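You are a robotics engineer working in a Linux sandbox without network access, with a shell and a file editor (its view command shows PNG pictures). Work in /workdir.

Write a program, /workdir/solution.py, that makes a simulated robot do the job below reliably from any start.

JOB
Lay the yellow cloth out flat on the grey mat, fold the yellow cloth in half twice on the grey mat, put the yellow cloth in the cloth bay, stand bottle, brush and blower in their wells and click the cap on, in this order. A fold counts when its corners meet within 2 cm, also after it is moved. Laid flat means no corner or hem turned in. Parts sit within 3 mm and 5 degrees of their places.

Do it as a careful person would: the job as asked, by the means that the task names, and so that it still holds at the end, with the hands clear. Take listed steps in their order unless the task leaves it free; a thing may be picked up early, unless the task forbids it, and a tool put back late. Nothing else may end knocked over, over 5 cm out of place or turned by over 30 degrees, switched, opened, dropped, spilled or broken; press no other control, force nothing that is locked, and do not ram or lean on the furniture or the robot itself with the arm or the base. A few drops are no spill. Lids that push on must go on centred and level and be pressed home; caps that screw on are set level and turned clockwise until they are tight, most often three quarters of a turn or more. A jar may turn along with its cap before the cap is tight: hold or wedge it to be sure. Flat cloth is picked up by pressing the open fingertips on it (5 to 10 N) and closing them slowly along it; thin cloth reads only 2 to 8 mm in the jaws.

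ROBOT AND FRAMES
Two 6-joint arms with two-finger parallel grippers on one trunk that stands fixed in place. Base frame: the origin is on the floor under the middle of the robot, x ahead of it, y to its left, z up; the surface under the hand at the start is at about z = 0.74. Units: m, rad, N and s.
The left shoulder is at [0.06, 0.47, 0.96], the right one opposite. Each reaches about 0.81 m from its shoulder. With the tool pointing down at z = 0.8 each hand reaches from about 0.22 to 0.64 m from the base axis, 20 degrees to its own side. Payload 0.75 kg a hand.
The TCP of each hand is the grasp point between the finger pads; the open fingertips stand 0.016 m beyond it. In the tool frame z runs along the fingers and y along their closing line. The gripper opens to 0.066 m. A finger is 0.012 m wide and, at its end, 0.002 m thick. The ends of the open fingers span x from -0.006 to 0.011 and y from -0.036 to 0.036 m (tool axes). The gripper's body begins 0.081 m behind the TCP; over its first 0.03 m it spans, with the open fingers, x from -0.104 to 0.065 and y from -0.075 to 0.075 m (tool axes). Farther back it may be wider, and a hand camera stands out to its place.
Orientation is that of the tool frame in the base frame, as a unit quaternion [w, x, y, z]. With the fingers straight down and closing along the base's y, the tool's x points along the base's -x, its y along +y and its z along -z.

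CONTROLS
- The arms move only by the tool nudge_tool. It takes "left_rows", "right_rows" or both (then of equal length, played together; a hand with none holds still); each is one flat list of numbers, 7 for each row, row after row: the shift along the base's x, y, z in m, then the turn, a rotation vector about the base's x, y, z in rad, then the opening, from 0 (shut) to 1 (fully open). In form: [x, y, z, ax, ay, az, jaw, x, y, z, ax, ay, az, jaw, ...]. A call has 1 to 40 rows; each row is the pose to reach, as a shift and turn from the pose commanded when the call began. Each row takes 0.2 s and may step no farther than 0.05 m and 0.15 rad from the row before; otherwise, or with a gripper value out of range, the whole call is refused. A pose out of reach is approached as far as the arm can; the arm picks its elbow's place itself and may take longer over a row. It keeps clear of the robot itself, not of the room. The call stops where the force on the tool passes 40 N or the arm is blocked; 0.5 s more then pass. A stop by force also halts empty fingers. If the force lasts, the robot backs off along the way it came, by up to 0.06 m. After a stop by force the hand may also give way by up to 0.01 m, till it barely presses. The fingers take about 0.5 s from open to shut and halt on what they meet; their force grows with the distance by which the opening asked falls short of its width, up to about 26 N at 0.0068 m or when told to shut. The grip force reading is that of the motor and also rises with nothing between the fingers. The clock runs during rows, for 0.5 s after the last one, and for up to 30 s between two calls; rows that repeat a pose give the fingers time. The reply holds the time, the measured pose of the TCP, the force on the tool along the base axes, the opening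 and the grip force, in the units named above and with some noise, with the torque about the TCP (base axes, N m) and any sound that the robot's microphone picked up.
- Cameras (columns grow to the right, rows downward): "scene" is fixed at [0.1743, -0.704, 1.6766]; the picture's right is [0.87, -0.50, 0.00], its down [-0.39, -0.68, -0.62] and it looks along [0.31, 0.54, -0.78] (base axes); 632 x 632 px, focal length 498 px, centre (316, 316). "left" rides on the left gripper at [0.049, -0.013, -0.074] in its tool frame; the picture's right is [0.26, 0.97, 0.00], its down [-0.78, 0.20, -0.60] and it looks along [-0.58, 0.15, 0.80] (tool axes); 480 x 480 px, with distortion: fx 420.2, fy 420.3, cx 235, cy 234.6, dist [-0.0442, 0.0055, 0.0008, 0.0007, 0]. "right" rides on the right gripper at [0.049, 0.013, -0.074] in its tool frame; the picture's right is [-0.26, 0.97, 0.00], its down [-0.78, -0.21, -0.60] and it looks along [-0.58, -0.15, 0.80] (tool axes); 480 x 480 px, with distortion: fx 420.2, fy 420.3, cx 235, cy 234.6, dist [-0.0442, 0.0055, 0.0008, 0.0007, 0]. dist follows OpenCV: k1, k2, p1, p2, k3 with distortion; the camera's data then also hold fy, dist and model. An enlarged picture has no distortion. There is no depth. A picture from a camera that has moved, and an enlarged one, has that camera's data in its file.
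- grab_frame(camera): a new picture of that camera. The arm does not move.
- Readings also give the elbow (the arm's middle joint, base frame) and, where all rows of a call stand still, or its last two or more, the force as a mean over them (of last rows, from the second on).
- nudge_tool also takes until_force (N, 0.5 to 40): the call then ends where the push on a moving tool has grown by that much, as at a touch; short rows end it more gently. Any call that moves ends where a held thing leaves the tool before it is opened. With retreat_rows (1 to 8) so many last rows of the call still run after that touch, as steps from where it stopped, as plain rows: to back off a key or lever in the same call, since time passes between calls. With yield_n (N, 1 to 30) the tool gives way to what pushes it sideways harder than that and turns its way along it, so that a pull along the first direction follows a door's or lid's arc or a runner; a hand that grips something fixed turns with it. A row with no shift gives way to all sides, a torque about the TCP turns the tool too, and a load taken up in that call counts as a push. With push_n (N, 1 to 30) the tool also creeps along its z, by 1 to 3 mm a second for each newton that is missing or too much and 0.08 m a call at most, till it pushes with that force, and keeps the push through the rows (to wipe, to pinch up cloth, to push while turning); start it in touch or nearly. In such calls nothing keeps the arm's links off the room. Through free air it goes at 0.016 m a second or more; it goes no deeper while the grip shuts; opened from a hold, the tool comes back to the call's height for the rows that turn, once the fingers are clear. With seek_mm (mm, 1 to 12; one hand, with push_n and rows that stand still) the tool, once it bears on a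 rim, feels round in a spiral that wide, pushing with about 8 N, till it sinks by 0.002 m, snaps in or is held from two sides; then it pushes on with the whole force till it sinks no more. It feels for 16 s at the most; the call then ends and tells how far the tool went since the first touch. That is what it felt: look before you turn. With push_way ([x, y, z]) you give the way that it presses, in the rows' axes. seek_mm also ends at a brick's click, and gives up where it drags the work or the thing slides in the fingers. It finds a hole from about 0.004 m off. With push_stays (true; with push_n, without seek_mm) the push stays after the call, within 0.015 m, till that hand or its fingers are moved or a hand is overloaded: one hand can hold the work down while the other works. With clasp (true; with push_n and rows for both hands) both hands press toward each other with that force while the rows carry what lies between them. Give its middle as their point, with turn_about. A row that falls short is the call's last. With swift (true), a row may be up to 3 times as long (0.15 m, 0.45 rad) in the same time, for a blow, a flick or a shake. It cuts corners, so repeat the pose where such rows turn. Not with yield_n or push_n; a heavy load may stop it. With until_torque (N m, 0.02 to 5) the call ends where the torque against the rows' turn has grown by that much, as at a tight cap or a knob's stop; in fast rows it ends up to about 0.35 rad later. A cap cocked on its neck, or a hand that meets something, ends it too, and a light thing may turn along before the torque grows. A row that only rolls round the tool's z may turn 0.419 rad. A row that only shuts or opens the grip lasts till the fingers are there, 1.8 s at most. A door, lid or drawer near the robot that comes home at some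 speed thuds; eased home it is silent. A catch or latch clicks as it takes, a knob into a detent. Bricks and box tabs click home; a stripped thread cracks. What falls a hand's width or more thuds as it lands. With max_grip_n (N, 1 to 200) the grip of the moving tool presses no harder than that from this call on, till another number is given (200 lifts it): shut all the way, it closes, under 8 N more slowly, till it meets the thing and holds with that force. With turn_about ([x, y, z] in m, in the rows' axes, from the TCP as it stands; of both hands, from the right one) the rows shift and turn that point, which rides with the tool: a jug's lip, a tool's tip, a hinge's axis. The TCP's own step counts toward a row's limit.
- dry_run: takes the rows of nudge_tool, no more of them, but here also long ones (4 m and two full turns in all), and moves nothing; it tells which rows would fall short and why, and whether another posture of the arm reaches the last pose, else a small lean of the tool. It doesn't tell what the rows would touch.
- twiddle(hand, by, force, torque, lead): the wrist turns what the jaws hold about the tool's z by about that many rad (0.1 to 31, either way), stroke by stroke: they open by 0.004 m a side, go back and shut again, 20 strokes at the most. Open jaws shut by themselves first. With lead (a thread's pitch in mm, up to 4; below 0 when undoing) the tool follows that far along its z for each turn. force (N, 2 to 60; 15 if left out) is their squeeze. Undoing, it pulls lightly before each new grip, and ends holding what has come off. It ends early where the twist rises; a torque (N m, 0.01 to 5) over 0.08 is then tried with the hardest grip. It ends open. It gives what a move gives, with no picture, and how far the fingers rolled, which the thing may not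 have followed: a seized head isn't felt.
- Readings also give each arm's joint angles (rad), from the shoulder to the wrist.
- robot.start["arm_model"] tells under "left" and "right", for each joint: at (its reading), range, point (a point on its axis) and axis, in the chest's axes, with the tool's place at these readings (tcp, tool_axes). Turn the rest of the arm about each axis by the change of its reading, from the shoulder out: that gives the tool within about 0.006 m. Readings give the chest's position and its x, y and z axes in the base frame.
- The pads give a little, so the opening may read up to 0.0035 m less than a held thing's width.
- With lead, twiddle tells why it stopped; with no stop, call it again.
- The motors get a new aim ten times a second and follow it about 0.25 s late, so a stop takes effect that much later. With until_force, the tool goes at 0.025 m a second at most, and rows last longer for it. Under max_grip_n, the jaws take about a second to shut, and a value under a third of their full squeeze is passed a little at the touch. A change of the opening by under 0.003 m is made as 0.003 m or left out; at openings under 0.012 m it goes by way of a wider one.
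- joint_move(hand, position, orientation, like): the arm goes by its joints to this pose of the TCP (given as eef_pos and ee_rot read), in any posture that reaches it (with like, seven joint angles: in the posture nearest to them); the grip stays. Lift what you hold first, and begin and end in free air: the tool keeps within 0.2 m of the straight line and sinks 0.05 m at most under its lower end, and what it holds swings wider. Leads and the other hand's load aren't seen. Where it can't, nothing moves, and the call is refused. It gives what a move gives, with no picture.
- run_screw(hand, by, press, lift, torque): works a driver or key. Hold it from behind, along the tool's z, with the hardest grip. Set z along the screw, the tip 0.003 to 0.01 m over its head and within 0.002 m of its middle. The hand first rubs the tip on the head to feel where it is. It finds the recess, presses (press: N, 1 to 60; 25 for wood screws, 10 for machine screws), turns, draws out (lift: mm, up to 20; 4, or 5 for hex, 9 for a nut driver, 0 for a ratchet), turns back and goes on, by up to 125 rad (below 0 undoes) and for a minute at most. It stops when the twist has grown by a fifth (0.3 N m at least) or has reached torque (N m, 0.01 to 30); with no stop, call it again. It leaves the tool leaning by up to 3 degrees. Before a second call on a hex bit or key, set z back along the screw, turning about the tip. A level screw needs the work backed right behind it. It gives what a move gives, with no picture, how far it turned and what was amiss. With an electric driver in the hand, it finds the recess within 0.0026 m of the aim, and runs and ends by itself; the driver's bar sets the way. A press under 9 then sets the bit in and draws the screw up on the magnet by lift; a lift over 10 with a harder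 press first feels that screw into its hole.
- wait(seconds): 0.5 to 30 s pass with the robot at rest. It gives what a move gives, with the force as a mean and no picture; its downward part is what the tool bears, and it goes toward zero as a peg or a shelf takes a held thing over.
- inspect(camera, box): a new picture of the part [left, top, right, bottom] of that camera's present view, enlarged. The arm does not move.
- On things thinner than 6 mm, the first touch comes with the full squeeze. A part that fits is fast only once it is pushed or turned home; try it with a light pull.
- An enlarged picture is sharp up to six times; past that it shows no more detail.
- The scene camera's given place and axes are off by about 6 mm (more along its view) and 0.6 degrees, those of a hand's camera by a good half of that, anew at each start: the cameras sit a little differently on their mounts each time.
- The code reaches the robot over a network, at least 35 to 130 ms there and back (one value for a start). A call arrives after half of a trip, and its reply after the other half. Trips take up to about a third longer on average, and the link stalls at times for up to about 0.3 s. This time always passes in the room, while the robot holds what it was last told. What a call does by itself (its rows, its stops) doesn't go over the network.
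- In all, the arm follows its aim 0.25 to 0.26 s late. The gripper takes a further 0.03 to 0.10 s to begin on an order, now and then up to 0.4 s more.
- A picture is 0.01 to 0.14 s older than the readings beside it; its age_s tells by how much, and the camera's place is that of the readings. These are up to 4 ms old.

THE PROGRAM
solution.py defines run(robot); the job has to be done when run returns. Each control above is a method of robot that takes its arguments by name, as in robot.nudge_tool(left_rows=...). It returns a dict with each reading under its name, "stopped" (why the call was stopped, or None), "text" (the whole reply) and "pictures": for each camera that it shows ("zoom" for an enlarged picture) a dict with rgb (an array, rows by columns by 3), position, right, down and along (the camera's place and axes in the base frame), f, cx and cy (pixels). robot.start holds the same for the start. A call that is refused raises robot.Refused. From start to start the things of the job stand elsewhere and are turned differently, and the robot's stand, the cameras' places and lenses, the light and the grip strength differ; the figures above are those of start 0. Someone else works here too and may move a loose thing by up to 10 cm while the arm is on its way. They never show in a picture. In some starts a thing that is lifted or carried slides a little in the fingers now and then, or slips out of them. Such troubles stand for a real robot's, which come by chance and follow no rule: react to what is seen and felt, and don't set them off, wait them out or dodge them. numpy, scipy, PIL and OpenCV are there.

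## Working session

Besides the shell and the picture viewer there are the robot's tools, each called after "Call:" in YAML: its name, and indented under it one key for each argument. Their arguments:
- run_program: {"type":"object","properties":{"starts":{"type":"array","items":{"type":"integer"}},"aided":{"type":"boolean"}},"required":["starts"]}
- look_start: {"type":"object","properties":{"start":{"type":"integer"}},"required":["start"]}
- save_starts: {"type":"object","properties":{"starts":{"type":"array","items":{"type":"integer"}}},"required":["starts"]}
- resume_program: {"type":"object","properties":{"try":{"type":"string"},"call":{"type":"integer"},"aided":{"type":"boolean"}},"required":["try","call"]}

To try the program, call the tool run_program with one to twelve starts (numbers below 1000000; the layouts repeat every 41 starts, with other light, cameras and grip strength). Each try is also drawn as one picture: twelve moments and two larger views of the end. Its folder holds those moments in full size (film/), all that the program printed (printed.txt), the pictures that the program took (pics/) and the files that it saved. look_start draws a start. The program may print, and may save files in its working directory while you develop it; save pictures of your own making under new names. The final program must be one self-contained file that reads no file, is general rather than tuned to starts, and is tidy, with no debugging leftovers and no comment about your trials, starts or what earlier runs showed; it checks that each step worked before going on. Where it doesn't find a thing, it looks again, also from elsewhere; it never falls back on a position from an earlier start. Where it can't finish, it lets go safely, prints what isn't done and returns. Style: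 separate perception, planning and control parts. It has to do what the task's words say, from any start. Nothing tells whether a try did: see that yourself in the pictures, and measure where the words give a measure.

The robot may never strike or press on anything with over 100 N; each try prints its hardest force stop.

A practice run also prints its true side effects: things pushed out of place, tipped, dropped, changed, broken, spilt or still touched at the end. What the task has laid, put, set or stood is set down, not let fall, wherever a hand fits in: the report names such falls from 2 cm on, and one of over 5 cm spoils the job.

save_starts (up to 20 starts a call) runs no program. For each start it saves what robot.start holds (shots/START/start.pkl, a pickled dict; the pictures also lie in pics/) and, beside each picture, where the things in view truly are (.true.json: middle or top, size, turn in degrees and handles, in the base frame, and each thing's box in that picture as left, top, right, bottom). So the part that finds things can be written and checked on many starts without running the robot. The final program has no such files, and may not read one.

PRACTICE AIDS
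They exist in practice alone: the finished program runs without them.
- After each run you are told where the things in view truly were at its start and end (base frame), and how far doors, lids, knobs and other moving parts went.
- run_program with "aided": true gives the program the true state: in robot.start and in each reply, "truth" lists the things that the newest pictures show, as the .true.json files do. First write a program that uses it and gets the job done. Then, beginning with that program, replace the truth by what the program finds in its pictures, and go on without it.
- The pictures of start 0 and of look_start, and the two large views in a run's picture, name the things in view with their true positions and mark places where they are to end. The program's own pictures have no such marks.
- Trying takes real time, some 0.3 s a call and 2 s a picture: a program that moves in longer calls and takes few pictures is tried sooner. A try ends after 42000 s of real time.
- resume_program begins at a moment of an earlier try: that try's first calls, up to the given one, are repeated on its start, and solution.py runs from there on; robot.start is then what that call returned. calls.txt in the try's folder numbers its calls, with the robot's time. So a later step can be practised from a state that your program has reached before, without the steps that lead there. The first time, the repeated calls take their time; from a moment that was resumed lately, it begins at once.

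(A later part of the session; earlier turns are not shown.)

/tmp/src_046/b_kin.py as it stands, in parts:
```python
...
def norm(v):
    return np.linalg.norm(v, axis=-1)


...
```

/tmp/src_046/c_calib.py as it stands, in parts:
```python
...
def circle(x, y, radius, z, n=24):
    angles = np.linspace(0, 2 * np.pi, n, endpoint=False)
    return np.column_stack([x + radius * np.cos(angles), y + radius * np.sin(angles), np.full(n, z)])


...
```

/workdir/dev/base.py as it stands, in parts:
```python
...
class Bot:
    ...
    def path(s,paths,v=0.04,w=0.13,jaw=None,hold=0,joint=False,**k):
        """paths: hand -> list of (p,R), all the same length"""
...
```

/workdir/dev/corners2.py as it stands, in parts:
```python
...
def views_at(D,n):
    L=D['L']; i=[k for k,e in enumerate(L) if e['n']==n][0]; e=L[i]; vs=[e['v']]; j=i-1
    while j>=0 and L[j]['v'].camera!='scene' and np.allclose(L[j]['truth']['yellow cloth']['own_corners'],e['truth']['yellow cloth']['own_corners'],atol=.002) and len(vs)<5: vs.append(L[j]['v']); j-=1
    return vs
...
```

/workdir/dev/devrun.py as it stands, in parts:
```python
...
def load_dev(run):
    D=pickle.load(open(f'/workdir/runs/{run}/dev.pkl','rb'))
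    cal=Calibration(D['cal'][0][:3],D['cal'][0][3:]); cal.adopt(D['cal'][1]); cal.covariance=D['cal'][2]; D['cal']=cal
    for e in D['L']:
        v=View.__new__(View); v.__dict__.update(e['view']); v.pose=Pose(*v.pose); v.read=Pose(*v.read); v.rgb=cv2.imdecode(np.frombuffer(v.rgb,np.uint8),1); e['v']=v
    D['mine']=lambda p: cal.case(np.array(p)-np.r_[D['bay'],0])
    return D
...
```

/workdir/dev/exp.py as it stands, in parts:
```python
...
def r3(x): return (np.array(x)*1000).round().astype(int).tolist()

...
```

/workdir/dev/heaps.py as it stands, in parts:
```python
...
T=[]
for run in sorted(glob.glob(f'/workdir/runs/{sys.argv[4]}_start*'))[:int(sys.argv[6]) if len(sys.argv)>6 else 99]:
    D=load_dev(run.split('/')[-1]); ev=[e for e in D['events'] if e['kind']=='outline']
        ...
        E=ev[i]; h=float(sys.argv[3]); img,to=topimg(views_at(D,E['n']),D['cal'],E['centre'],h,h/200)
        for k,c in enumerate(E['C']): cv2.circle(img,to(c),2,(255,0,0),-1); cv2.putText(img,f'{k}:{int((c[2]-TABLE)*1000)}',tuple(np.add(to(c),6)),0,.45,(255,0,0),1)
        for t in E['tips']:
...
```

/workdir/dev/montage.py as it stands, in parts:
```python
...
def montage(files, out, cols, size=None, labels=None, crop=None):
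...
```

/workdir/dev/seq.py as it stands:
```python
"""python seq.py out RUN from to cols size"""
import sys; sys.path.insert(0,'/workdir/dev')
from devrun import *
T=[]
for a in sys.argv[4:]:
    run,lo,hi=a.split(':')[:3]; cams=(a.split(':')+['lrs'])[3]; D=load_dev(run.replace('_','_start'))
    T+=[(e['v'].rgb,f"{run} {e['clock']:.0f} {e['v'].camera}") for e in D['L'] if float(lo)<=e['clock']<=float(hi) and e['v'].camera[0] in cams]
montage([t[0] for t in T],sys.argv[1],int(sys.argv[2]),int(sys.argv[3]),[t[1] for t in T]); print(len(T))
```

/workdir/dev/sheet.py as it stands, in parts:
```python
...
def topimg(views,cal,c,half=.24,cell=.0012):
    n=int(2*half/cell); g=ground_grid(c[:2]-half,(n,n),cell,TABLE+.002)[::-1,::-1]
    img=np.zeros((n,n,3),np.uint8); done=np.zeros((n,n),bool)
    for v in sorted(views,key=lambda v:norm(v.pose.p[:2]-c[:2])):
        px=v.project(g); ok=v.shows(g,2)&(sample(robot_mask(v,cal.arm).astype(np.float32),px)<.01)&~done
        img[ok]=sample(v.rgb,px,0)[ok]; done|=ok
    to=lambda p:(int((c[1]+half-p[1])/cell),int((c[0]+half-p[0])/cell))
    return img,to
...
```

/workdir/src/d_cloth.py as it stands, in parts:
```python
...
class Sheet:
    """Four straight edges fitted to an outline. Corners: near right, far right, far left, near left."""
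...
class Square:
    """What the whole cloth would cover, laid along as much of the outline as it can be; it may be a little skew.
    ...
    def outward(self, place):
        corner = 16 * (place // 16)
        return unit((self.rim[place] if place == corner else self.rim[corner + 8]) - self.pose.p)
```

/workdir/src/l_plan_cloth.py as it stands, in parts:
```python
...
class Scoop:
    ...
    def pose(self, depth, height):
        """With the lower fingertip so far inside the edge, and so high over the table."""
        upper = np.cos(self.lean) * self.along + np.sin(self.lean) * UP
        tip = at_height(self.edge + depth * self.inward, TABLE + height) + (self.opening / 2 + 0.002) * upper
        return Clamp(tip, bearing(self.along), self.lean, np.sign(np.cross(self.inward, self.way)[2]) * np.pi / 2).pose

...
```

View /tmp/h.png

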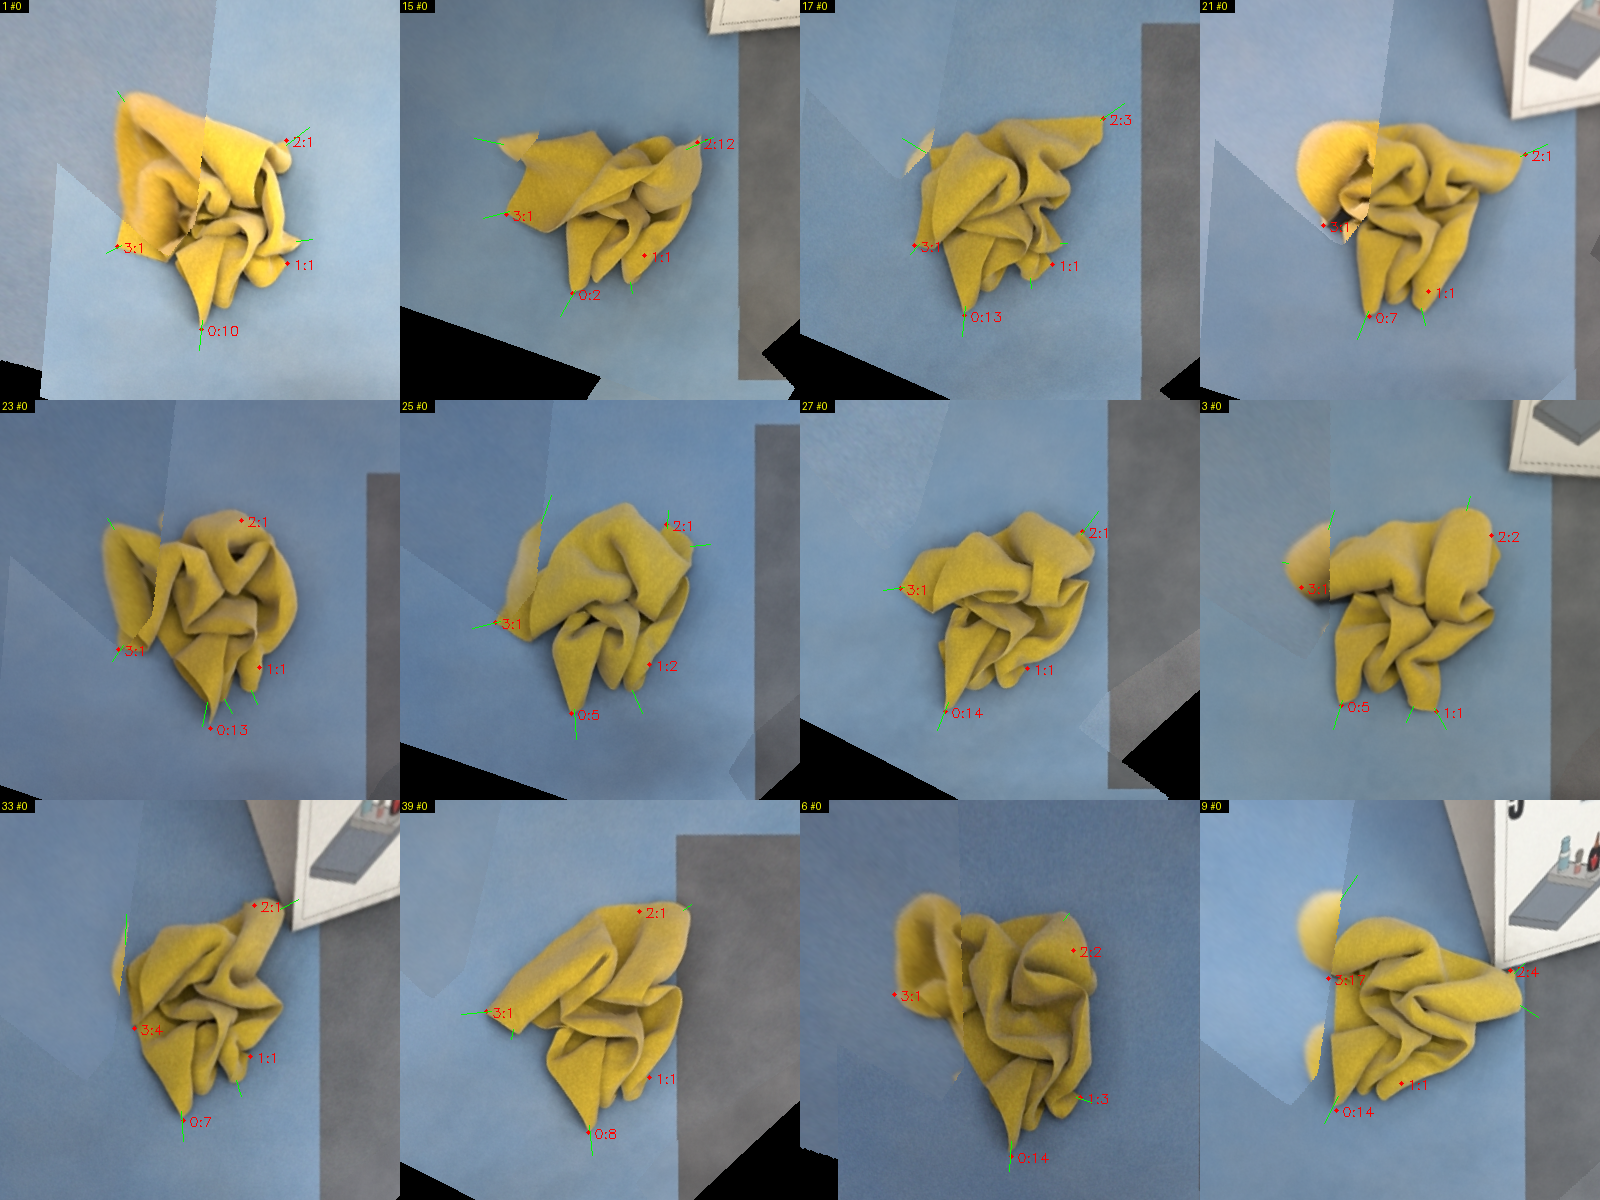

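View /tmp/h2.png

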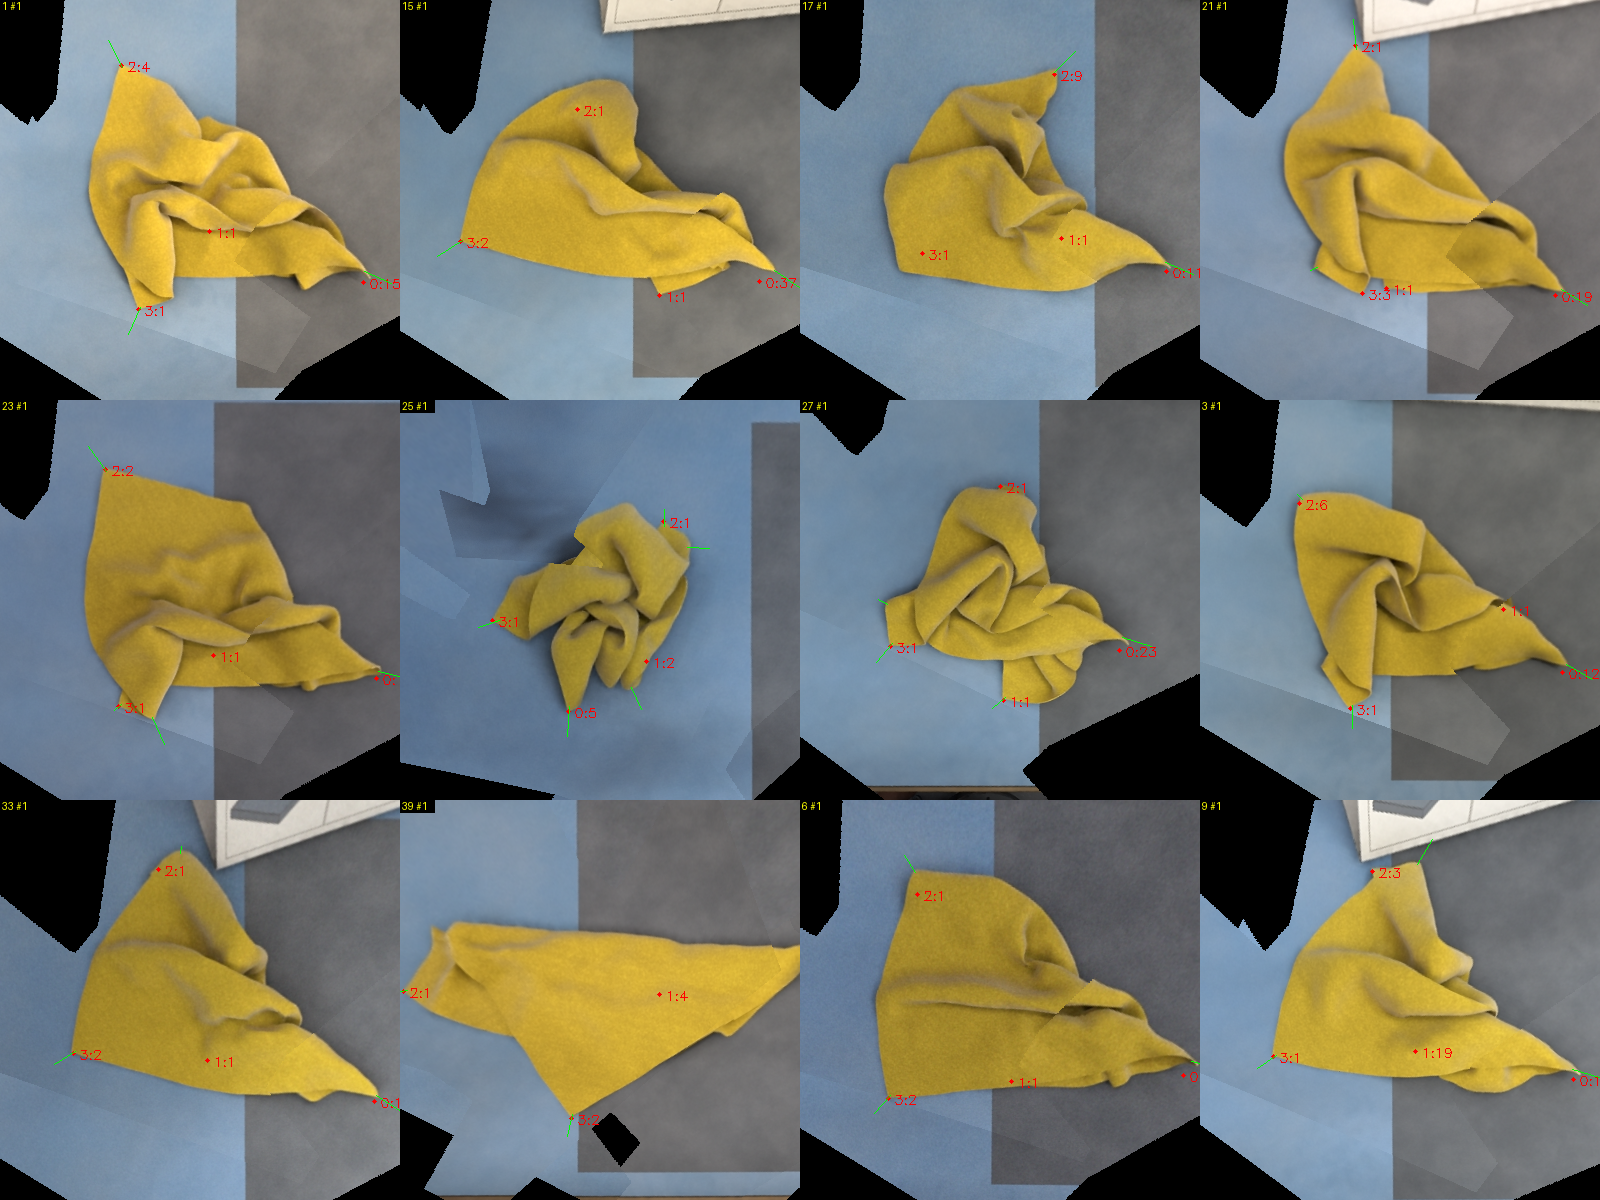

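```bash
cd /workdir; for s in 1 3 6 9 17 21 23 25 27 33 39; do grep -qE "\] f2 " runs/047_start$s/log.txt && { echo "== $s"; grep -E "f1 lead|scooped|late far|down far|out far|\] f2 |st max|STOP" runs/047_start$s/log.txt | cut -c1-200; }; done
```

```text
== 3
[127 242] f1 lead 0.0 top-bottom far/near [-15, 14, 6] [-9, 7, 3] sheet [322, 165, 320, 137] 12 [4, 1, 3, 2] 127
[140 264] scooped left [314, -30, 748] 0.0025 ([[609, -15, 741], [593, -2, 747], [289, -21, 760], [300, -28, 746]], 0.45)
[150 278] STOP stopped in row 5 (right hand): the force on the tool passed its limit at 40 N (the readings are from after the stop); the commanded pose is now the measured one
[152 282] scooped right [315, -121, 752] 0.002 ([[605, -17, 741], [590, -3, 747], [289, -15, 763], [300, -24, 752]], 0.45)
[157 289] late far [[-5, -5, 1], [-20, 9, 7]] near [[-60, -15, 88], [-51, 9, 97]] [0.0025, 0.002]
[163 293] down far [[-5, -4, 1], [-21, 10, 5]] near [[-25, -10, 22], [-27, 19, 28]] [0.0022, 0.002]
[167 299] out far [[1, -8, 1], [-13, 6, 1]] near [[-18, 20, 6], [-22, 34, 2]] [0.0202, 0.0199]
[171 308] f2 (0.0, 0.0, 0.02) max 47 near-far [-14, 27, 3] sheet [161, 200, 156, 150] 20 [2, 13, 13, 8] 171
== 9
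[175 311] f1 lead 0.0 top-bottom far/near [-12, 10, 7] [-9, 11, 4] sheet [324, 165, 317, 148] 4 [1, 6, 2, 1] 175
[188 334] scooped left [290, -29, 749] 0.0025 ([[581, -9, 743], [569, 0, 750], [270, -10, 757], [291, -30, 745]], 0.49)
[198 352] STOP stopped in row 5 (right hand): the force on the tool passed its limit at 40 N (the readings are from after the stop); the commanded pose is now the measured one
[200 356] scooped right [288, -131, 750] 0.0021 ([[581, -12, 743], [570, -3, 750], [269, -10, 765], [291, -27, 750]], 0.47)
[205 362] late far [[6, -8, 3], [-6, 2, 10]] near [[-58, -14, 75], [-46, 1, 98]] [0.0023, 0.0021]
[211 367] down far [[6, -8, 4], [-7, 2, 11]] near [[-21, -14, 19], [-6, 8, 31]] [0.0023, 0.0021]
[215 372] out far [[6, -8, 2], [-3, 3, 7]] near [[-4, -2, 18], [1, 15, 7]] [0.02, 0.02]
[219 381] f2 (0.0, 0.0, 0.02) max 24 near-far [-3, 9, 8] sheet [163, 185, 153, 150] 14 [0, 13, 6, 0] 219
[235 409] st max 33 [54, 87, 757] outline [91, 95]
== 17
[190 339] f1 lead 0.0 top-bottom far/near [-18, 5, 17] [-5, 11, 4] sheet [319, 166, 319, 150] 11 [2, 4, 2, 6] 190
[203 359] scooped left [305, -27, 748] 0.0027 ([[596, -8, 741], [578, -4, 758], [282, -19, 761], [290, -23, 747]], 0.48)
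[213 377] STOP stopped in row 3 (right hand): the force on the tool passed its limit at 40 N (the readings are from after the stop); the commanded pose is now the measured one
[215 380] scooped right [306, -130, 752] 0.0022 ([[595, -9, 741], [577, -5, 758], [281, -14, 764], [290, -19, 753]], 0.46)
[220 387] late far [[3, -2, 1], [-15, 4, 18]] near [[-51, -10, 90], [-41, 1, 93]] [0.0027, 0.002]
[225 390] down far [[3, -1, 1], [-15, 4, 19]] near [[-12, -1, 28], [-12, 8, 36]] [0.0027, 0.002]
[229 395] out far [[4, -1, 1], [-4, 11, 4]] near [[-1, 9, 9], [-1, 25, 2]] [0.0197, 0.0194]
[233 403] f2 (0.0, 0.0, 0.02) max 27 near-far [-1, 12, 3] sheet [154, 182, 155, 151] 16 [6, 12, 2, 9] 233
[251 435] st max 26 [53, 89, 758] outline [92, 97]
== 21
[279 486] f1 lead -0.003 top-bottom far/near [16, 9, 12] [16, -3, 2] sheet [318, 160, 318, 153] 12 [3, 2, 1, 12] 279
[293 506] scooped left [310, -31, 747] 0.0029 ([[602, -16, 754], [309, -16, 760], [296, -15, 754], [587, -25, 741]], 0.48)
[303 520] STOP stopped in row 5 (right hand): the force on the tool passed its limit at 40 N (the readings are from after the stop); the commanded pose is now the measured one
[305 523] scooped right [305, -134, 750] 0.0019 ([[601, -19, 756], [309, -11, 763], [296, -9, 757], [587, -25, 741]], 0.48)
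[310 530] late far [[-12, -2, 1], [3, 4, 14]] near [[-51, 0, 100], [-60, 9, 89]] [0.0024, 0.0019]
[316 534] down far [[-12, -2, 1], [1, 2, 17]] near [[-11, 9, 37], [-28, 12, 31]] [0.0024, 0.0019]
[320 539] out far [[-12, -3, 1], [5, 5, 7]] near [[-4, 23, 19], [-18, 25, 10]] [0.0199, 0.0199]
[324 548] f2 (0.0, 0.0, 0.02) max 33 near-far [-8, 23, 10] sheet [162, 185, 159, 156] 16 [3, 21, 5, 1] 324
[341 576] st max 31 [58, 96, 766] outline [89, 98]
== 23
[290 474] f1 lead 0.0 top-bottom far/near [-24, -10, 2] [-4, 10, 18] sheet [317, 164, 318, 141] 15 [5, 3, 21, 12] 290
[303 495] scooped left [315, -30, 748] 0.0032 ([[604, -24, 741], [581, -34, 743], [293, -12, 756], [309, -28, 748]], 0.48)
[313 509] STOP stopped in row 5 (right hand): the force on the tool passed its limit at 40 N (the readings are from after the stop); the commanded pose is now the measured one
[315 512] scooped right [308, -124, 751] 0.0083 ([[605, -27, 741], [581, -36, 743], [294, -8, 763], [311, -23, 754]], 0.47)
[320 518] late far [[18, -2, 1], [-7, -7, 3]] near [[-45, 17, 77], [-38, 27, 98]] [0.0029, 0.0026]
[326 523] down far [[17, -1, 1], [-8, -7, 2]] near [[-6, 17, 20], [6, 36, 29]] [0.0029, 0.0026]
[330 528] out far [[19, -3, 1], [-7, -9, 4]] near [[7, 15, 13], [18, 31, 1]] [0.0202, 0.0195]
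[334 536] f2 (0.0, 0.0, 0.02) max 47 near-far [6, 29, 5] sheet [159, 192, 160, 160] 14 [3, 5, 17, 5] 334
== 25
[95 169] STOP stopped in row 3 (right hand): the held thing left the tool; the commanded pose is now the measured one
[286 491] f1 lead -0.003 top-bottom far/near [17, 8, 9] [10, 5, 7] sheet [311, 167, 329, 139] 9 [9, 6, 3, 10] 286
[299 513] scooped left [306, -42, 748] 0.0034 ([[583, -1, 764], [569, -6, 753], [280, -32, 741], [286, -28, 756]], 0.46)
[309 526] STOP stopped in row 5 (right hand): the force on the tool passed its limit at 40 N (the readings are from after the stop); the commanded pose is now the measured one
[311 530] scooped right [306, -130, 752] 0.0023 ([[582, -2, 764], [568, -6, 753], [278, -28, 741], [284, -23, 759]], 0.46)
[316 536] late far [[-15, -1, 12], [5, 5, 18]] near [[-33, -25, 105], [-36, -4, 102]] [0.003, 0.0023]
[322 541] down far [[-12, 2, 9], [8, 5, 8]] near [[9, -6, 38], [1, 9, 32]] [0.0034, 0.0027]
[326 546] out far [[-9, 4, 2], [10, 5, 1]] near [[24, 5, 16], [17, 19, 12]] [0.0201, 0.0194]
[330 554] f2 (0.0, 0.0, 0.02) max 36 near-far [20, 7, 12] sheet [165, 184, 170, 154] 19 [5, 21, 7, 3] 330
[347 584] st max 42 [53, 89, 762] outline [95, 95]
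== 27
[176 360] f1 lead 0.0 top-bottom far/near [-14, 18, 4] [-11, 0, 13] sheet [320, 166, 322, 140] 9 [11, 6, 8, 6] 176
[189 382] scooped left [275, -40, 747] 0.0024 ([[566, -7, 742], [551, 9, 746], [253, -25, 761], [267, -39, 744]], 0.48)
[199 397] STOP stopped in row 4 (right hand): the force on the tool passed its limit at 41 N (the readings are from after the stop); the commanded pose is now the measured one
[201 400] scooped right [276, -131, 753] 0.0024 ([[567, -8, 742], [552, 8, 746], [253, -21, 764], [266, -36, 748]], 0.46)
[206 407] late far [[4, -8, 2], [-8, 10, 6]] near [[-51, -12, 82], [-44, 4, 99]] [0.0024, 0.0024]
[212 412] down far [[4, -8, 2], [-8, 10, 6]] near [[-14, -3, 17], [-5, 16, 28]] [0.0024, 0.0024]
[216 417] out far [[5, -8, 1], [-7, 10, 4]] near [[-13, 14, 19], [-5, 27, 1]] [0.02, 0.0196]
[220 426] f2 (0.0, 0.0, 0.02) max 36 near-far [-8, 19, 8] sheet [162, 175, 152, 155] 15 [4, 18, 1, 4] 220
[239 460] st max 33 [57, 82, 757] outline [94, 96]
== 39
[201 354] f1 lead 0.0 top-bottom far/near [-9, 10, 9] [-8, 10, 8] sheet [319, 168, 315, 149] 11 [3, 1, 3, 7] 201
[214 375] scooped left [309, -27, 747] 0.0025 ([[600, -11, 744], [590, -2, 754], [290, -12, 765], [299, -13, 755]], 0.49)
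[225 391] STOP stopped in row 4 (right hand): the force on the tool passed its limit at 40 N (the readings are from after the stop); the commanded pose is now the measured one
[226 392] scooped right [310, -135, 751] 0.0021 ([[600, -12, 744], [591, -3, 754], [292, -6, 767], [300, -9, 762]], 0.48)
[231 399] late far [[-6, -2, 4], [-15, 6, 14]] near [[-54, -1, 94], [-50, 4, 98]] [0.0025, 0.0021]
[237 403] down far [[-7, -2, 4], [-16, 7, 14]] near [[-24, 11, 30], [-23, 17, 32]] [0.0029, 0.0023]
[241 408] out far [[-6, -3, 1], [-12, 7, 1]] near [[-17, 15, 3], [-6, 18, 1]] [0.0196, 0.0202]
[245 417] f2 (0.0, 0.0, 0.02) max 22 near-far [-3, 15, 1] sheet [165, 179, 154, 151] 16 [1, 13, 4, 4] 245
[262 447] st max 17 [66, 86, 755] outline [85, 91]
```

```bash
cd /workdir/dev; python seq.py /tmp/s.png 4 400 047_39:340:412
```

```text
11
```

View /tmp/s.png

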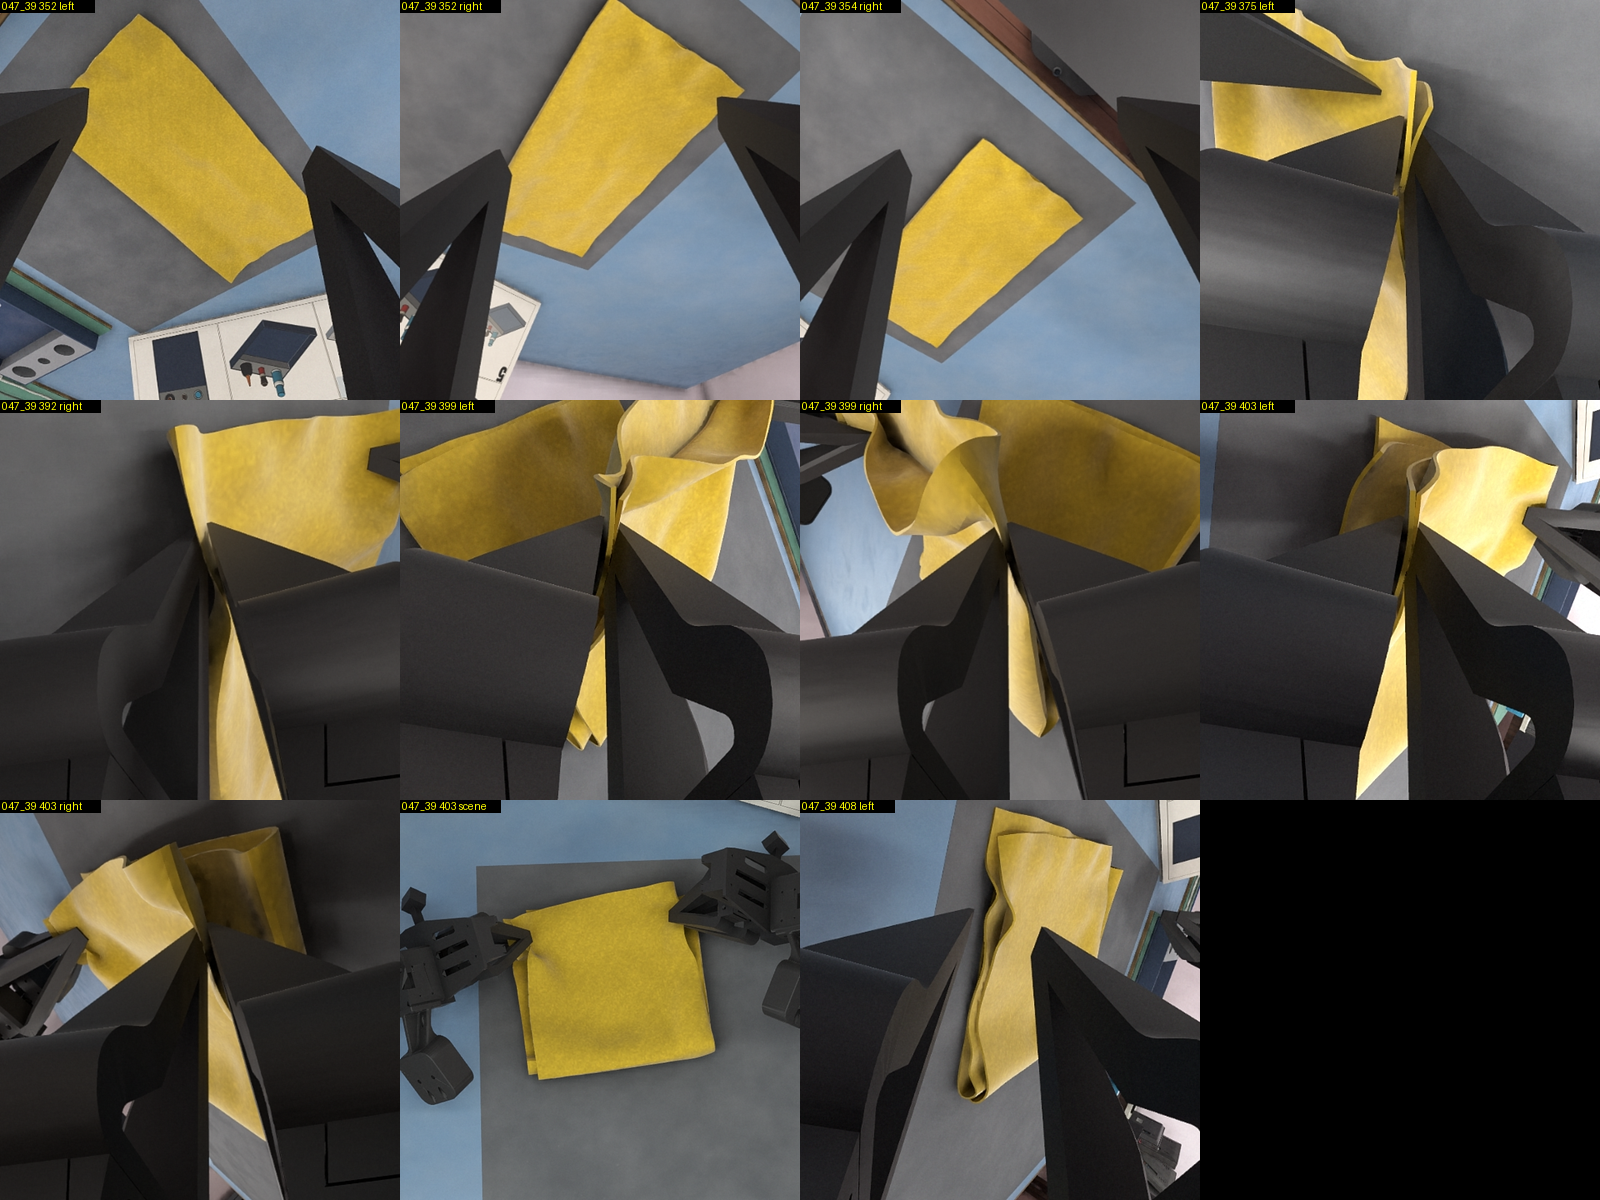

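```bash
cd /workdir/dev; cat > t_skew.py <<'EOF'
import sys; sys.path.insert(0,'/workdir/dev')
from devrun import *
class O: CELL=.002
R=[]
for run in sorted(glob.glob(f'/workdir/runs/{sys.argv[1]}_start*')):
    D=pickle.load(open(run+'/dev.pkl','rb')); ev=[e for e in D['events'] if e['kind']=='outline']
    for i,e in enumerate(ev):
        if e['area']<.96*CLOTH_SIDE**2: continue
        o=O(); o.__dict__.update(e); q=Square(o); C=e['C']; K=C[[norm(C-c).argmin() for c in q.corners]]
        Dt=norm((K[:2]-K[2:])[:,:2]); st=np.degrees((Dt[0]-Dt[1])/CLOTH_SIDE/2**.5)
        ext=np.array([((o.points-q.pose.p)@q.outward(16*k)).max() for k in range(4)]); so=np.degrees((ext[0]+ext[2]-ext[1]-ext[3])/CLOTH_SIDE/2**.5)
        sh=Sheet(o); Ds=norm(sh.corners[:2]-sh.corners[2:]); ss=np.degrees((Ds[0]-Ds[1])/CLOTH_SIDE/2**.5)
        nxt=ev[i+1] if i+1<len(ev) else None; f=''
        if nxt and nxt['stage']=='f1':
            N=nxt['C'][[norm(C-c).argmin() for c in q.corners]]; f=('e1',r3(N[1]-N[0]),r3(N[2]-N[3]))
        te=np.array([(K[k]-q.pose.p)@q.outward(16*k) for k in range(4)])
        R.append((st,np.degrees(q.skew),so,ss))
        if f or len(sys.argv)>2: print(run[-7:],'true %.1f square %.1f ext %.1f sheet %.1f'%R[-1],'ext-true',r3(ext-te),'z',r3(K[:,2]-TABLE),*f)
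R=np.array(R); print(len(R),'mean err',(R[:,1:]-R[:,:1]).mean(0),'sd',(R[:,1:]-R[:,:1]).std(0))
EOF
python t_skew.py 047
```

```text
start17 true 2.5 square 1.2 ext 1.6 sheet 1.0 ext-true [-2, 9, 2, -3] z [1, 17, 8, 1] e1 [-18, 4, 17] [-6, 11, 4]
start21 true -5.8 square 1.0 ext -3.0 sheet 0.3 ext-true [1, 0, 17, -3] z [15, 4, 1, 6] e1 [16, 9, 12] [16, -3, 2]
start23 true 4.9 square -0.7 ext 1.3 sheet -0.8 ext-true [-3, 29, 1, -3] z [4, 1, 8, 5] e1 [-24, -10, 2] [-4, 10, 18]
start25 true -1.5 square 0.0 ext -0.2 sheet 1.1 ext-true [-1, -6, 2, -3] z [1, 1, 6, 12] e1 [17, 7, 9] [10, 5, 7]
start27 true 0.9 square 0.2 ext 0.8 sheet 0.7 ext-true [-2, 0, 0, -1] z [1, 4, 6, 11] e1 [-15, 17, 4] [-11, -1, 13]
_start3 true 1.4 square 1.0 ext 1.7 sheet 1.1 ext-true [-3, 0, 3, -2] z [5, 4, 4, 3] e1 [-16, 13, 6] [-9, 6, 3]
start39 true 1.7 square 0.3 ext 0.4 sheet 0.2 ext-true [-2, 6, -2, -1] z [4, 8, 1, 1] e1 [-9, 10, 9] [-8, 10, 8]
_start9 true 2.1 square 0.5 ext 0.5 sheet 0.2 ext-true [-4, 8, -2, -2] z [4, 11, 1, 1] e1 [-12, 9, 7] [-9, 11, 4]
69 mean err [-1.7402 -1.0574 -1.6064] sd [4.0051 1.921  3.9792]
```

```bash
cd /workdir/dev; cat > heaps2.py <<'EOF'
"""outlines taken while a corner is held up"""
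from corners2 import *
T=[]
for run in sorted(glob.glob(f'/workdir/runs/{sys.argv[4]}_start*')):
    D=load_dev(run.split('/')[-1]); ev=[e for e in D['events'] if e['kind']=='outline']
    for i,E in enumerate(ev):
        if E['C'][:,2].max()<.785 or i>int(sys.argv[5]): continue
        h=float(sys.argv[3]); img,to=topimg(views_at(D,E['n']),D['cal'],E['centre'],h,h/200)
        for k,c in enumerate(E['C']): cv2.circle(img,to(c),2,(255,0,0),-1); cv2.putText(img,f'{k}:{int((c[2]-TABLE)*1000)}',tuple(np.add(to(c),6)),0,.45,(255,0,0),1)
        for t in E['tips']:
            t=Tip(*t)
            if t.score>.1: cv2.line(img,to(t.point),to(t.point+.03*t.score*t.out),(0,255,0),1)
        T.append((img,run.split('start')[-1]+' #%d'%i))
montage([t[0] for t in T],sys.argv[1],int(sys.argv[2]),400,[t[1] for t in T])
EOF
python heaps2.py /tmp/h.png 4 0.2 047 4
```

```text
(no output)
```

View /tmp/h.png

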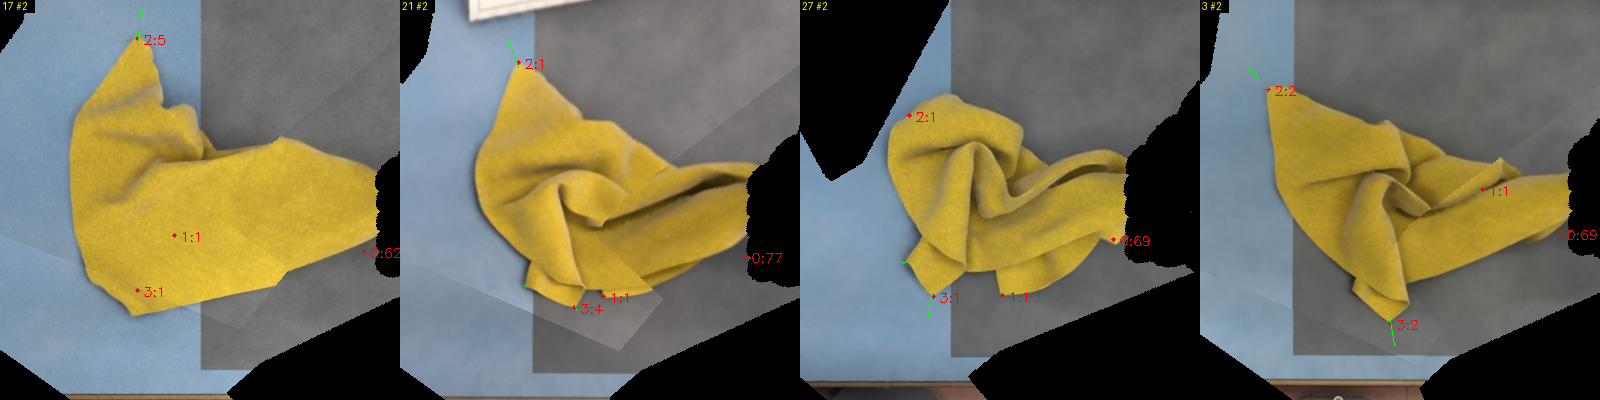

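```bash
cd /workdir; grep -n "press\b\|\.press\[" src/*.py | cut -c1-150; awk '$1>=98 && $1<=107' runs/047_start9/trace.txt | cut -c1-260; awk '$1>=155 && $1<=164' runs/047_start17/trace.txt | cut -c1-260; grep -A1 "stroke" runs/047_start17/log.txt | tail -3
```

```text
src/m_control.py:12:        self.press = {hand: np.zeros(6) for hand in HANDS}  # how far each aim lies beyond that, against a touch
src/m_control.py:82:            aims[hand] = [np.r_[self.aim(hand, last) + self.press[hand], self.jaw[hand]]]
src/m_control.py:87:            self.press[hand] = np.zeros(6)
src/n_cloth.py:47:        """From the hover, set the fingertips down and press."""
100 185.3 {'left_rows': 16, 'right_rows': 16} ('l', [298, 48, 805], [2, -4, 5], 0.0) ('r', [296, -189, 807], [2, 1, 5], 0.0) 
101 186.7 {'left_rows': 4, 'right_rows': 4} ('l', [291, 46, 770], [3, -3, 4], 0.0) ('r', [295, -190, 772], [1, 2, 4], 0.0) 
102 187.7 {'left_rows': 2, 'right_rows': 2} ('l', [293, 47, 766], [-7, 11, 3], 0.0) ('r', [296, -189, 769], [-5, -8, 5], 0.0) 
103 188.7 {'left_rows': 2, 'right_rows': 2} ('l', [294, 46, 757], [2, -3, 4], 0.0) ('r', [295, -190, 759], [1, 0, 4], 0.0) 
104 189.9 {'left_rows': 3, 'right_rows': 3, 'push_n': 5.0, 'push_way': [0, 0, -1]} ('l', [294, 45, 756], [-2, 5, 12], 0.0) ('r', [296, -189, 758], [0, -2, 14], 0.0) 
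105 192.3 {'left_rows': 9, 'right_rows': 9} ('l', [272, 63, 757], [6, -11, -2], 0.066) ('r', [275, -208, 759], [6, 9, -4], 0.066) 
106 193.7 {'left_rows': 4, 'right_rows': 4} ('l', [270, 68, 785], [0, 1, -6], 0.066) ('r', [272, -212, 788], [1, 2, -6], 0.066) 
107 197.8 {'left_rows': 16} ('l', [266, 68, 1070], [-1, 0, -6], 0.066) ('r', [272, -211, 789], [2, 2, -6], 0.066) 
156 280.6 {'left_rows': 15} ('l', [320, -11, 805], [2, -4, 4], 0.0) ('r', [232, -203, 1041], [6, 7, 2], 0.0656) 
157 284.0 {'right_rows': 14} ('l', [320, -10, 804], [0, -1, 3], 0.0) ('r', [592, -265, 809], [2, 0, 4], 0.0) 
158 285.3 {'left_rows': 4, 'right_rows': 4} ('l', [321, -13, 776], [-7, 12, 3], 0.0) ('r', [593, -263, 772], [-16, -7, 4], 0.0) 
159 286.3 {'left_rows': 2, 'right_rows': 2} ('l', [318, -14, 771], [2, -1, 2], 0.0) ('r', [594, -262, 767], [-14, -6, 4], 0.0) 
160 287.2 {'left_rows': 2, 'right_rows': 2} ('l', [319, -14, 761], [0, -2, 4], 0.0) ('r', [595, -264, 758], [1, 0, 4], 0.0) 
161 288.5 {'left_rows': 3, 'right_rows': 3, 'push_n': 5.0, 'push_way': [0, 0, -1]} ('l', [319, -14, 761], [-2, 2, 9], 0.0) ('r', [597, -263, 758], [-1, -1, 11], 0.0) 
162 289.3 {'left_rows': 1, 'right_rows': 1, 'push_n': 5.0, 'push_way': [0, 0, -1]} ('l', [316, -9, 761], [8, -14, 0], 0.0) ('r', [598, -264, 758], [-16, -4, 8], 0.0) 
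163 290.8 {'left_rows': 4, 'right_rows': 4} ('l', [313, -4, 802], [2, -4, -6], 0.0) ('r', [591, -275, 792], [6, 3, -6], 0.0) 
164 294.4 {'left_rows': 15, 'right_rows': 15} ('l', [282, 31, 1043], [9, -15, 4], 0.066) ('r', [316, -184, 1090], [12, 11, 4], 0.0656) 
--
[155 276] stroke {'l': ([323, -13], [316, -7], (0.0)), 'r': ([595, -266], [601, -272], (0.08))}
[163 291] ACT unskew
```

```bash
cd /workdir; awk '$1>=132 && $1<=168' runs/047_start3/trace.txt | cut -c1-200; awk '$1>=218 && $1<=227' runs/047_start39/trace.txt | cut -c1-160;  awk '$1>=192 && $1<=200' runs/047_start9/trace.txt | cut -c1-160
```

```text
132 252.7 {'right_rows': 2} ('l', [300, 11, 797], [-3, 4, 5], 0.0297) ('r', [310, -50, 760], [-5, -6, 7], 0.0507) 
133 254.4 {'right_rows': 3, 'push_n': 6.0, 'push_way': [0, 0, -1]} ('l', [301, 10, 797], [-2, 3, 3], 0.0297) ('r', [312, -49, 760], [-6, -7, 11], 0.0498) 
134 256.2 {'right_rows': 3} ('l', [301, 10, 797], [-3, 3, 3], 0.0297) ('r', [312, -48, 760], [-4, -4, 12], 0.0347) 
135 257.6 {'left_rows': 4} ('l', [299, 2, 771], [-5, 6, 5], 0.0297) ('r', [312, -48, 760], [-4, -3, 10], 0.0347) 
136 258.7 {'left_rows': 2} ('l', [298, 1, 762], [-7, 11, 10], 0.0294) ('r', [312, -48, 760], [-3, -4, 10], 0.0347) 
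137 259.6 {'left_rows': 1} ('l', [300, -2, 762], [-4, 6, 4], 0.0297) ('r', [312, -48, 760], [-3, -3, 10], 0.0347) 
138 261.0 {'left_rows': 4} ('l', [303, -18, 761], [-4, 13, 9], 0.0297) ('r', [312, -47, 760], [-3, -4, 10], 0.0347) 
139 262.1 {'left_rows': 2} ('l', [301, -26, 761], [-4, 9, 9], 0.0297) ('r', [312, -47, 760], [-3, -3, 10], 0.0347) 
140 263.9 {'left_rows': 6} ('l', [297, -21, 755], [4, -10, -3], 0.0025) ('r', [312, -47, 760], [-3, -1, 9], 0.0342) 
142 265.4 {'right_rows': 1} ('l', [296, -20, 755], [4, -7, -3], 0.0025) ('r', [309, -52, 760], [2, 4, -6], 0.0342) 
143 266.3 {'right_rows': 1} ('l', [297, -20, 754], [2, -4, -4], 0.0025) ('r', [308, -52, 760], [6, 9, -4], 0.0501) 
144 268.2 {'right_rows': 6} ('l', [297, -20, 755], [2, -4, -3], 0.0025) ('r', [310, -78, 805], [7, 8, -6], 0.0501) 
145 269.2 {'left_rows': 2} ('l', [297, -18, 758], [5, -9, -8], 0.0022) ('r', [310, -78, 805], [6, 8, -7], 0.0501) 
146 273.4 {'right_rows': 17} ('l', [297, -17, 759], [4, -7, -8], 0.0022) ('r', [309, -164, 803], [-6, -4, 6], 0.0342) 
147 274.8 {'right_rows': 4} ('l', [297, -17, 760], [4, -6, -6], 0.0022) ('r', [308, -157, 776], [-4, -4, 5], 0.0342) 
148 275.8 {'right_rows': 2} ('l', [297, -17, 760], [3, -6, -6], 0.0022) ('r', [308, -156, 765], [-10, -11, 17], 0.0333) 
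149 276.6 {'right_rows': 1} ('l', [297, -17, 760], [4, -5, -7], 0.0022) ('r', [308, -156, 765], [-10, -12, 11], 0.0336) 
150 278.4 {'right_rows': 5} ('l', [298, -17, 761], [2, -3, 0], 0.0022) ('r', [312, -142, 766], [-3, 0, 0], 0.0342) stopped in row 5 (right hand): the force on the tool passed its limit at 40 N (the re
151 280.0 {'right_rows': 5} ('l', [297, -17, 761], [2, -3, -1], 0.0022) ('r', [304, -116, 770], [-5, -7, 6], 0.0342) 
152 281.9 {'right_rows': 6} ('l', [297, -17, 761], [2, -1, 0], 0.0022) ('r', [307, -125, 763], [2, 2, 4], 0.002) 
154 282.9 {'left_rows': 1, 'right_rows': 1} ('l', [296, -15, 759], [4, -7, -7], 0.0022) ('r', [306, -126, 768], [6, 5, -10], 0.002) 
155 288.6 {'left_rows': 23, 'right_rows': 23} ('l', [516, -21, 817], [-8, 5, 5], 0.0025) ('r', [544, -143, 825], [-13, -2, 4], 0.002) 
158 291.2 {'left_rows': 8, 'right_rows': 8} ('l', [538, -22, 764], [-7, 5, 6], 0.0022) ('r', [565, -142, 764], [-14, -3, 6], 0.002) 
159 292.2 {'left_rows': 2, 'right_rows': 2} ('l', [536, -20, 761], [9, -12, -9], 0.0022) ('r', [566, -142, 765], [13, 10, -7], 0.002) 
160 293.4 {'left_rows': 2, 'right_rows': 2} ('l', [537, -20, 762], [2, -4, -5], 0.0022) ('r', [565, -142, 764], [13, 10, -7], 0.002) 
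164 295.2 {'left_rows': 4, 'right_rows': 4} ('l', [542, -17, 764], [1, 0, -5], 0.0202) ('r', [571, -148, 768], [8, 2, -7], 0.0199) 
165 297.1 {'left_rows': 6, 'right_rows': 6} ('l', [523, 7, 769], [9, -9, -10], 0.0202) ('r', [566, -189, 774], [14, 6, -7], 0.0199) 
166 298.7 {'left_rows': 5, 'right_rows': 5} ('l', [507, 34, 794], [8, -9, -9], 0.0202) ('r', [566, -224, 797], [15, 3, -7], 0.0199) 
168 307.6 {'left_rows': 38, 'right_rows': 38} ('l', [411, 17, 918], [-6, 10, -1], 0.0655) ('r', [376, -161, 895], [9, 8, -2], 0.0655) 
218 378.8 {'right_rows': 6} ('l', [320, -16, 758], [4, -8, -2], 0.0023) ('r', [319, -74, 806], [7, 9, -7], 0.0501) 
219 379.7 {'left_rows': 2} ('l', [321, -13, 762], [5, -8, -9], 0.0023) ('r', [319, -75, 806], [6, 8, -8], 0.0501) 
220 384.0 {'right_rows': 18} ('l', [320, -13, 763], [4, -7, -8], 0.0023) ('r', [309, -181, 798], [-5, -4, 5], 0.0341) 
221 385.4 {'right_rows': 4} ('l', [320, -13, 763], [3, -6, -7], 0.0023) ('r', [309, -172, 772], [-4, -4, 5], 0.0341) 
222 386.3 {'right_rows': 2} ('l', [321, -13, 763], [3, -5, -8], 0.0023) ('r', [307, -174, 760], [-12, -12, 22], 0.033) 
223 387.3 {'right_rows': 1} ('l', [321, -13, 763], [2, -4, -7], 0.0023) ('r', [310, -169, 761], [-4, -4, 2], 0.0341) 
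224 389.1 {'right_rows': 5} ('l', [321, -13, 764], [3, -4, -6], 0.0023) ('r', [314, -149, 760], [-5, -15, 14], 0.0337) 
225 390.6 {'right_rows': 4} ('l', [321, -13, 764], [0, 1, 0], 0.0023) ('r', [312, -136, 760], [1, 3, -2], 0.0335) stopped in row 4 (right hand): the force on th
226 392.4 {'right_rows': 6} ('l', [321, -13, 764], [0, 1, -1], 0.0023) ('r', [314, -150, 757], [2, 2, 4], 0.0021) 
192 342.5 {'right_rows': 6} ('l', [282, -20, 757], [2, -5, -2], 0.0025) ('r', [297, -79, 808], [6, 8, -6], 0.0506) 
193 343.4 {'left_rows': 2} ('l', [283, -20, 761], [6, -8, -8], 0.0023) ('r', [296, -79, 808], [6, 8, -7], 0.0506) 
194 347.7 {'right_rows': 18} ('l', [283, -19, 762], [4, -6, -8], 0.0023) ('r', [298, -176, 808], [-4, -1, 5], 0.0336) 
195 349.1 {'right_rows': 4} ('l', [283, -19, 762], [4, -5, -7], 0.0023) ('r', [296, -167, 782], [-4, -5, 6], 0.0336) 
196 350.1 {'right_rows': 2} ('l', [283, -19, 762], [2, -6, -6], 0.0023) ('r', [298, -168, 771], [-9, -10, 16], 0.0329) 
197 350.9 {'right_rows': 1} ('l', [283, -19, 762], [4, -5, -7], 0.0023) ('r', [297, -167, 771], [-7, -10, 6], 0.0331) 
198 352.3 {'right_rows': 5} ('l', [282, -18, 762], [-2, 3, 0], 0.0023) ('r', [301, -158, 771], [-1, 0, 2], 0.0329) stopped in row 5 (right hand): the force on t
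199 354.1 {'right_rows': 6} ('l', [282, -19, 762], [-1, 1, 0], 0.0023) ('r', [295, -128, 776], [-6, -5, 6], 0.0336) 
200 355.9 {'right_rows': 6} ('l', [282, -19, 762], [0, 0, 0], 0.0023) ('r', [297, -138, 767], [2, 3, 3], 0.0021) 
```

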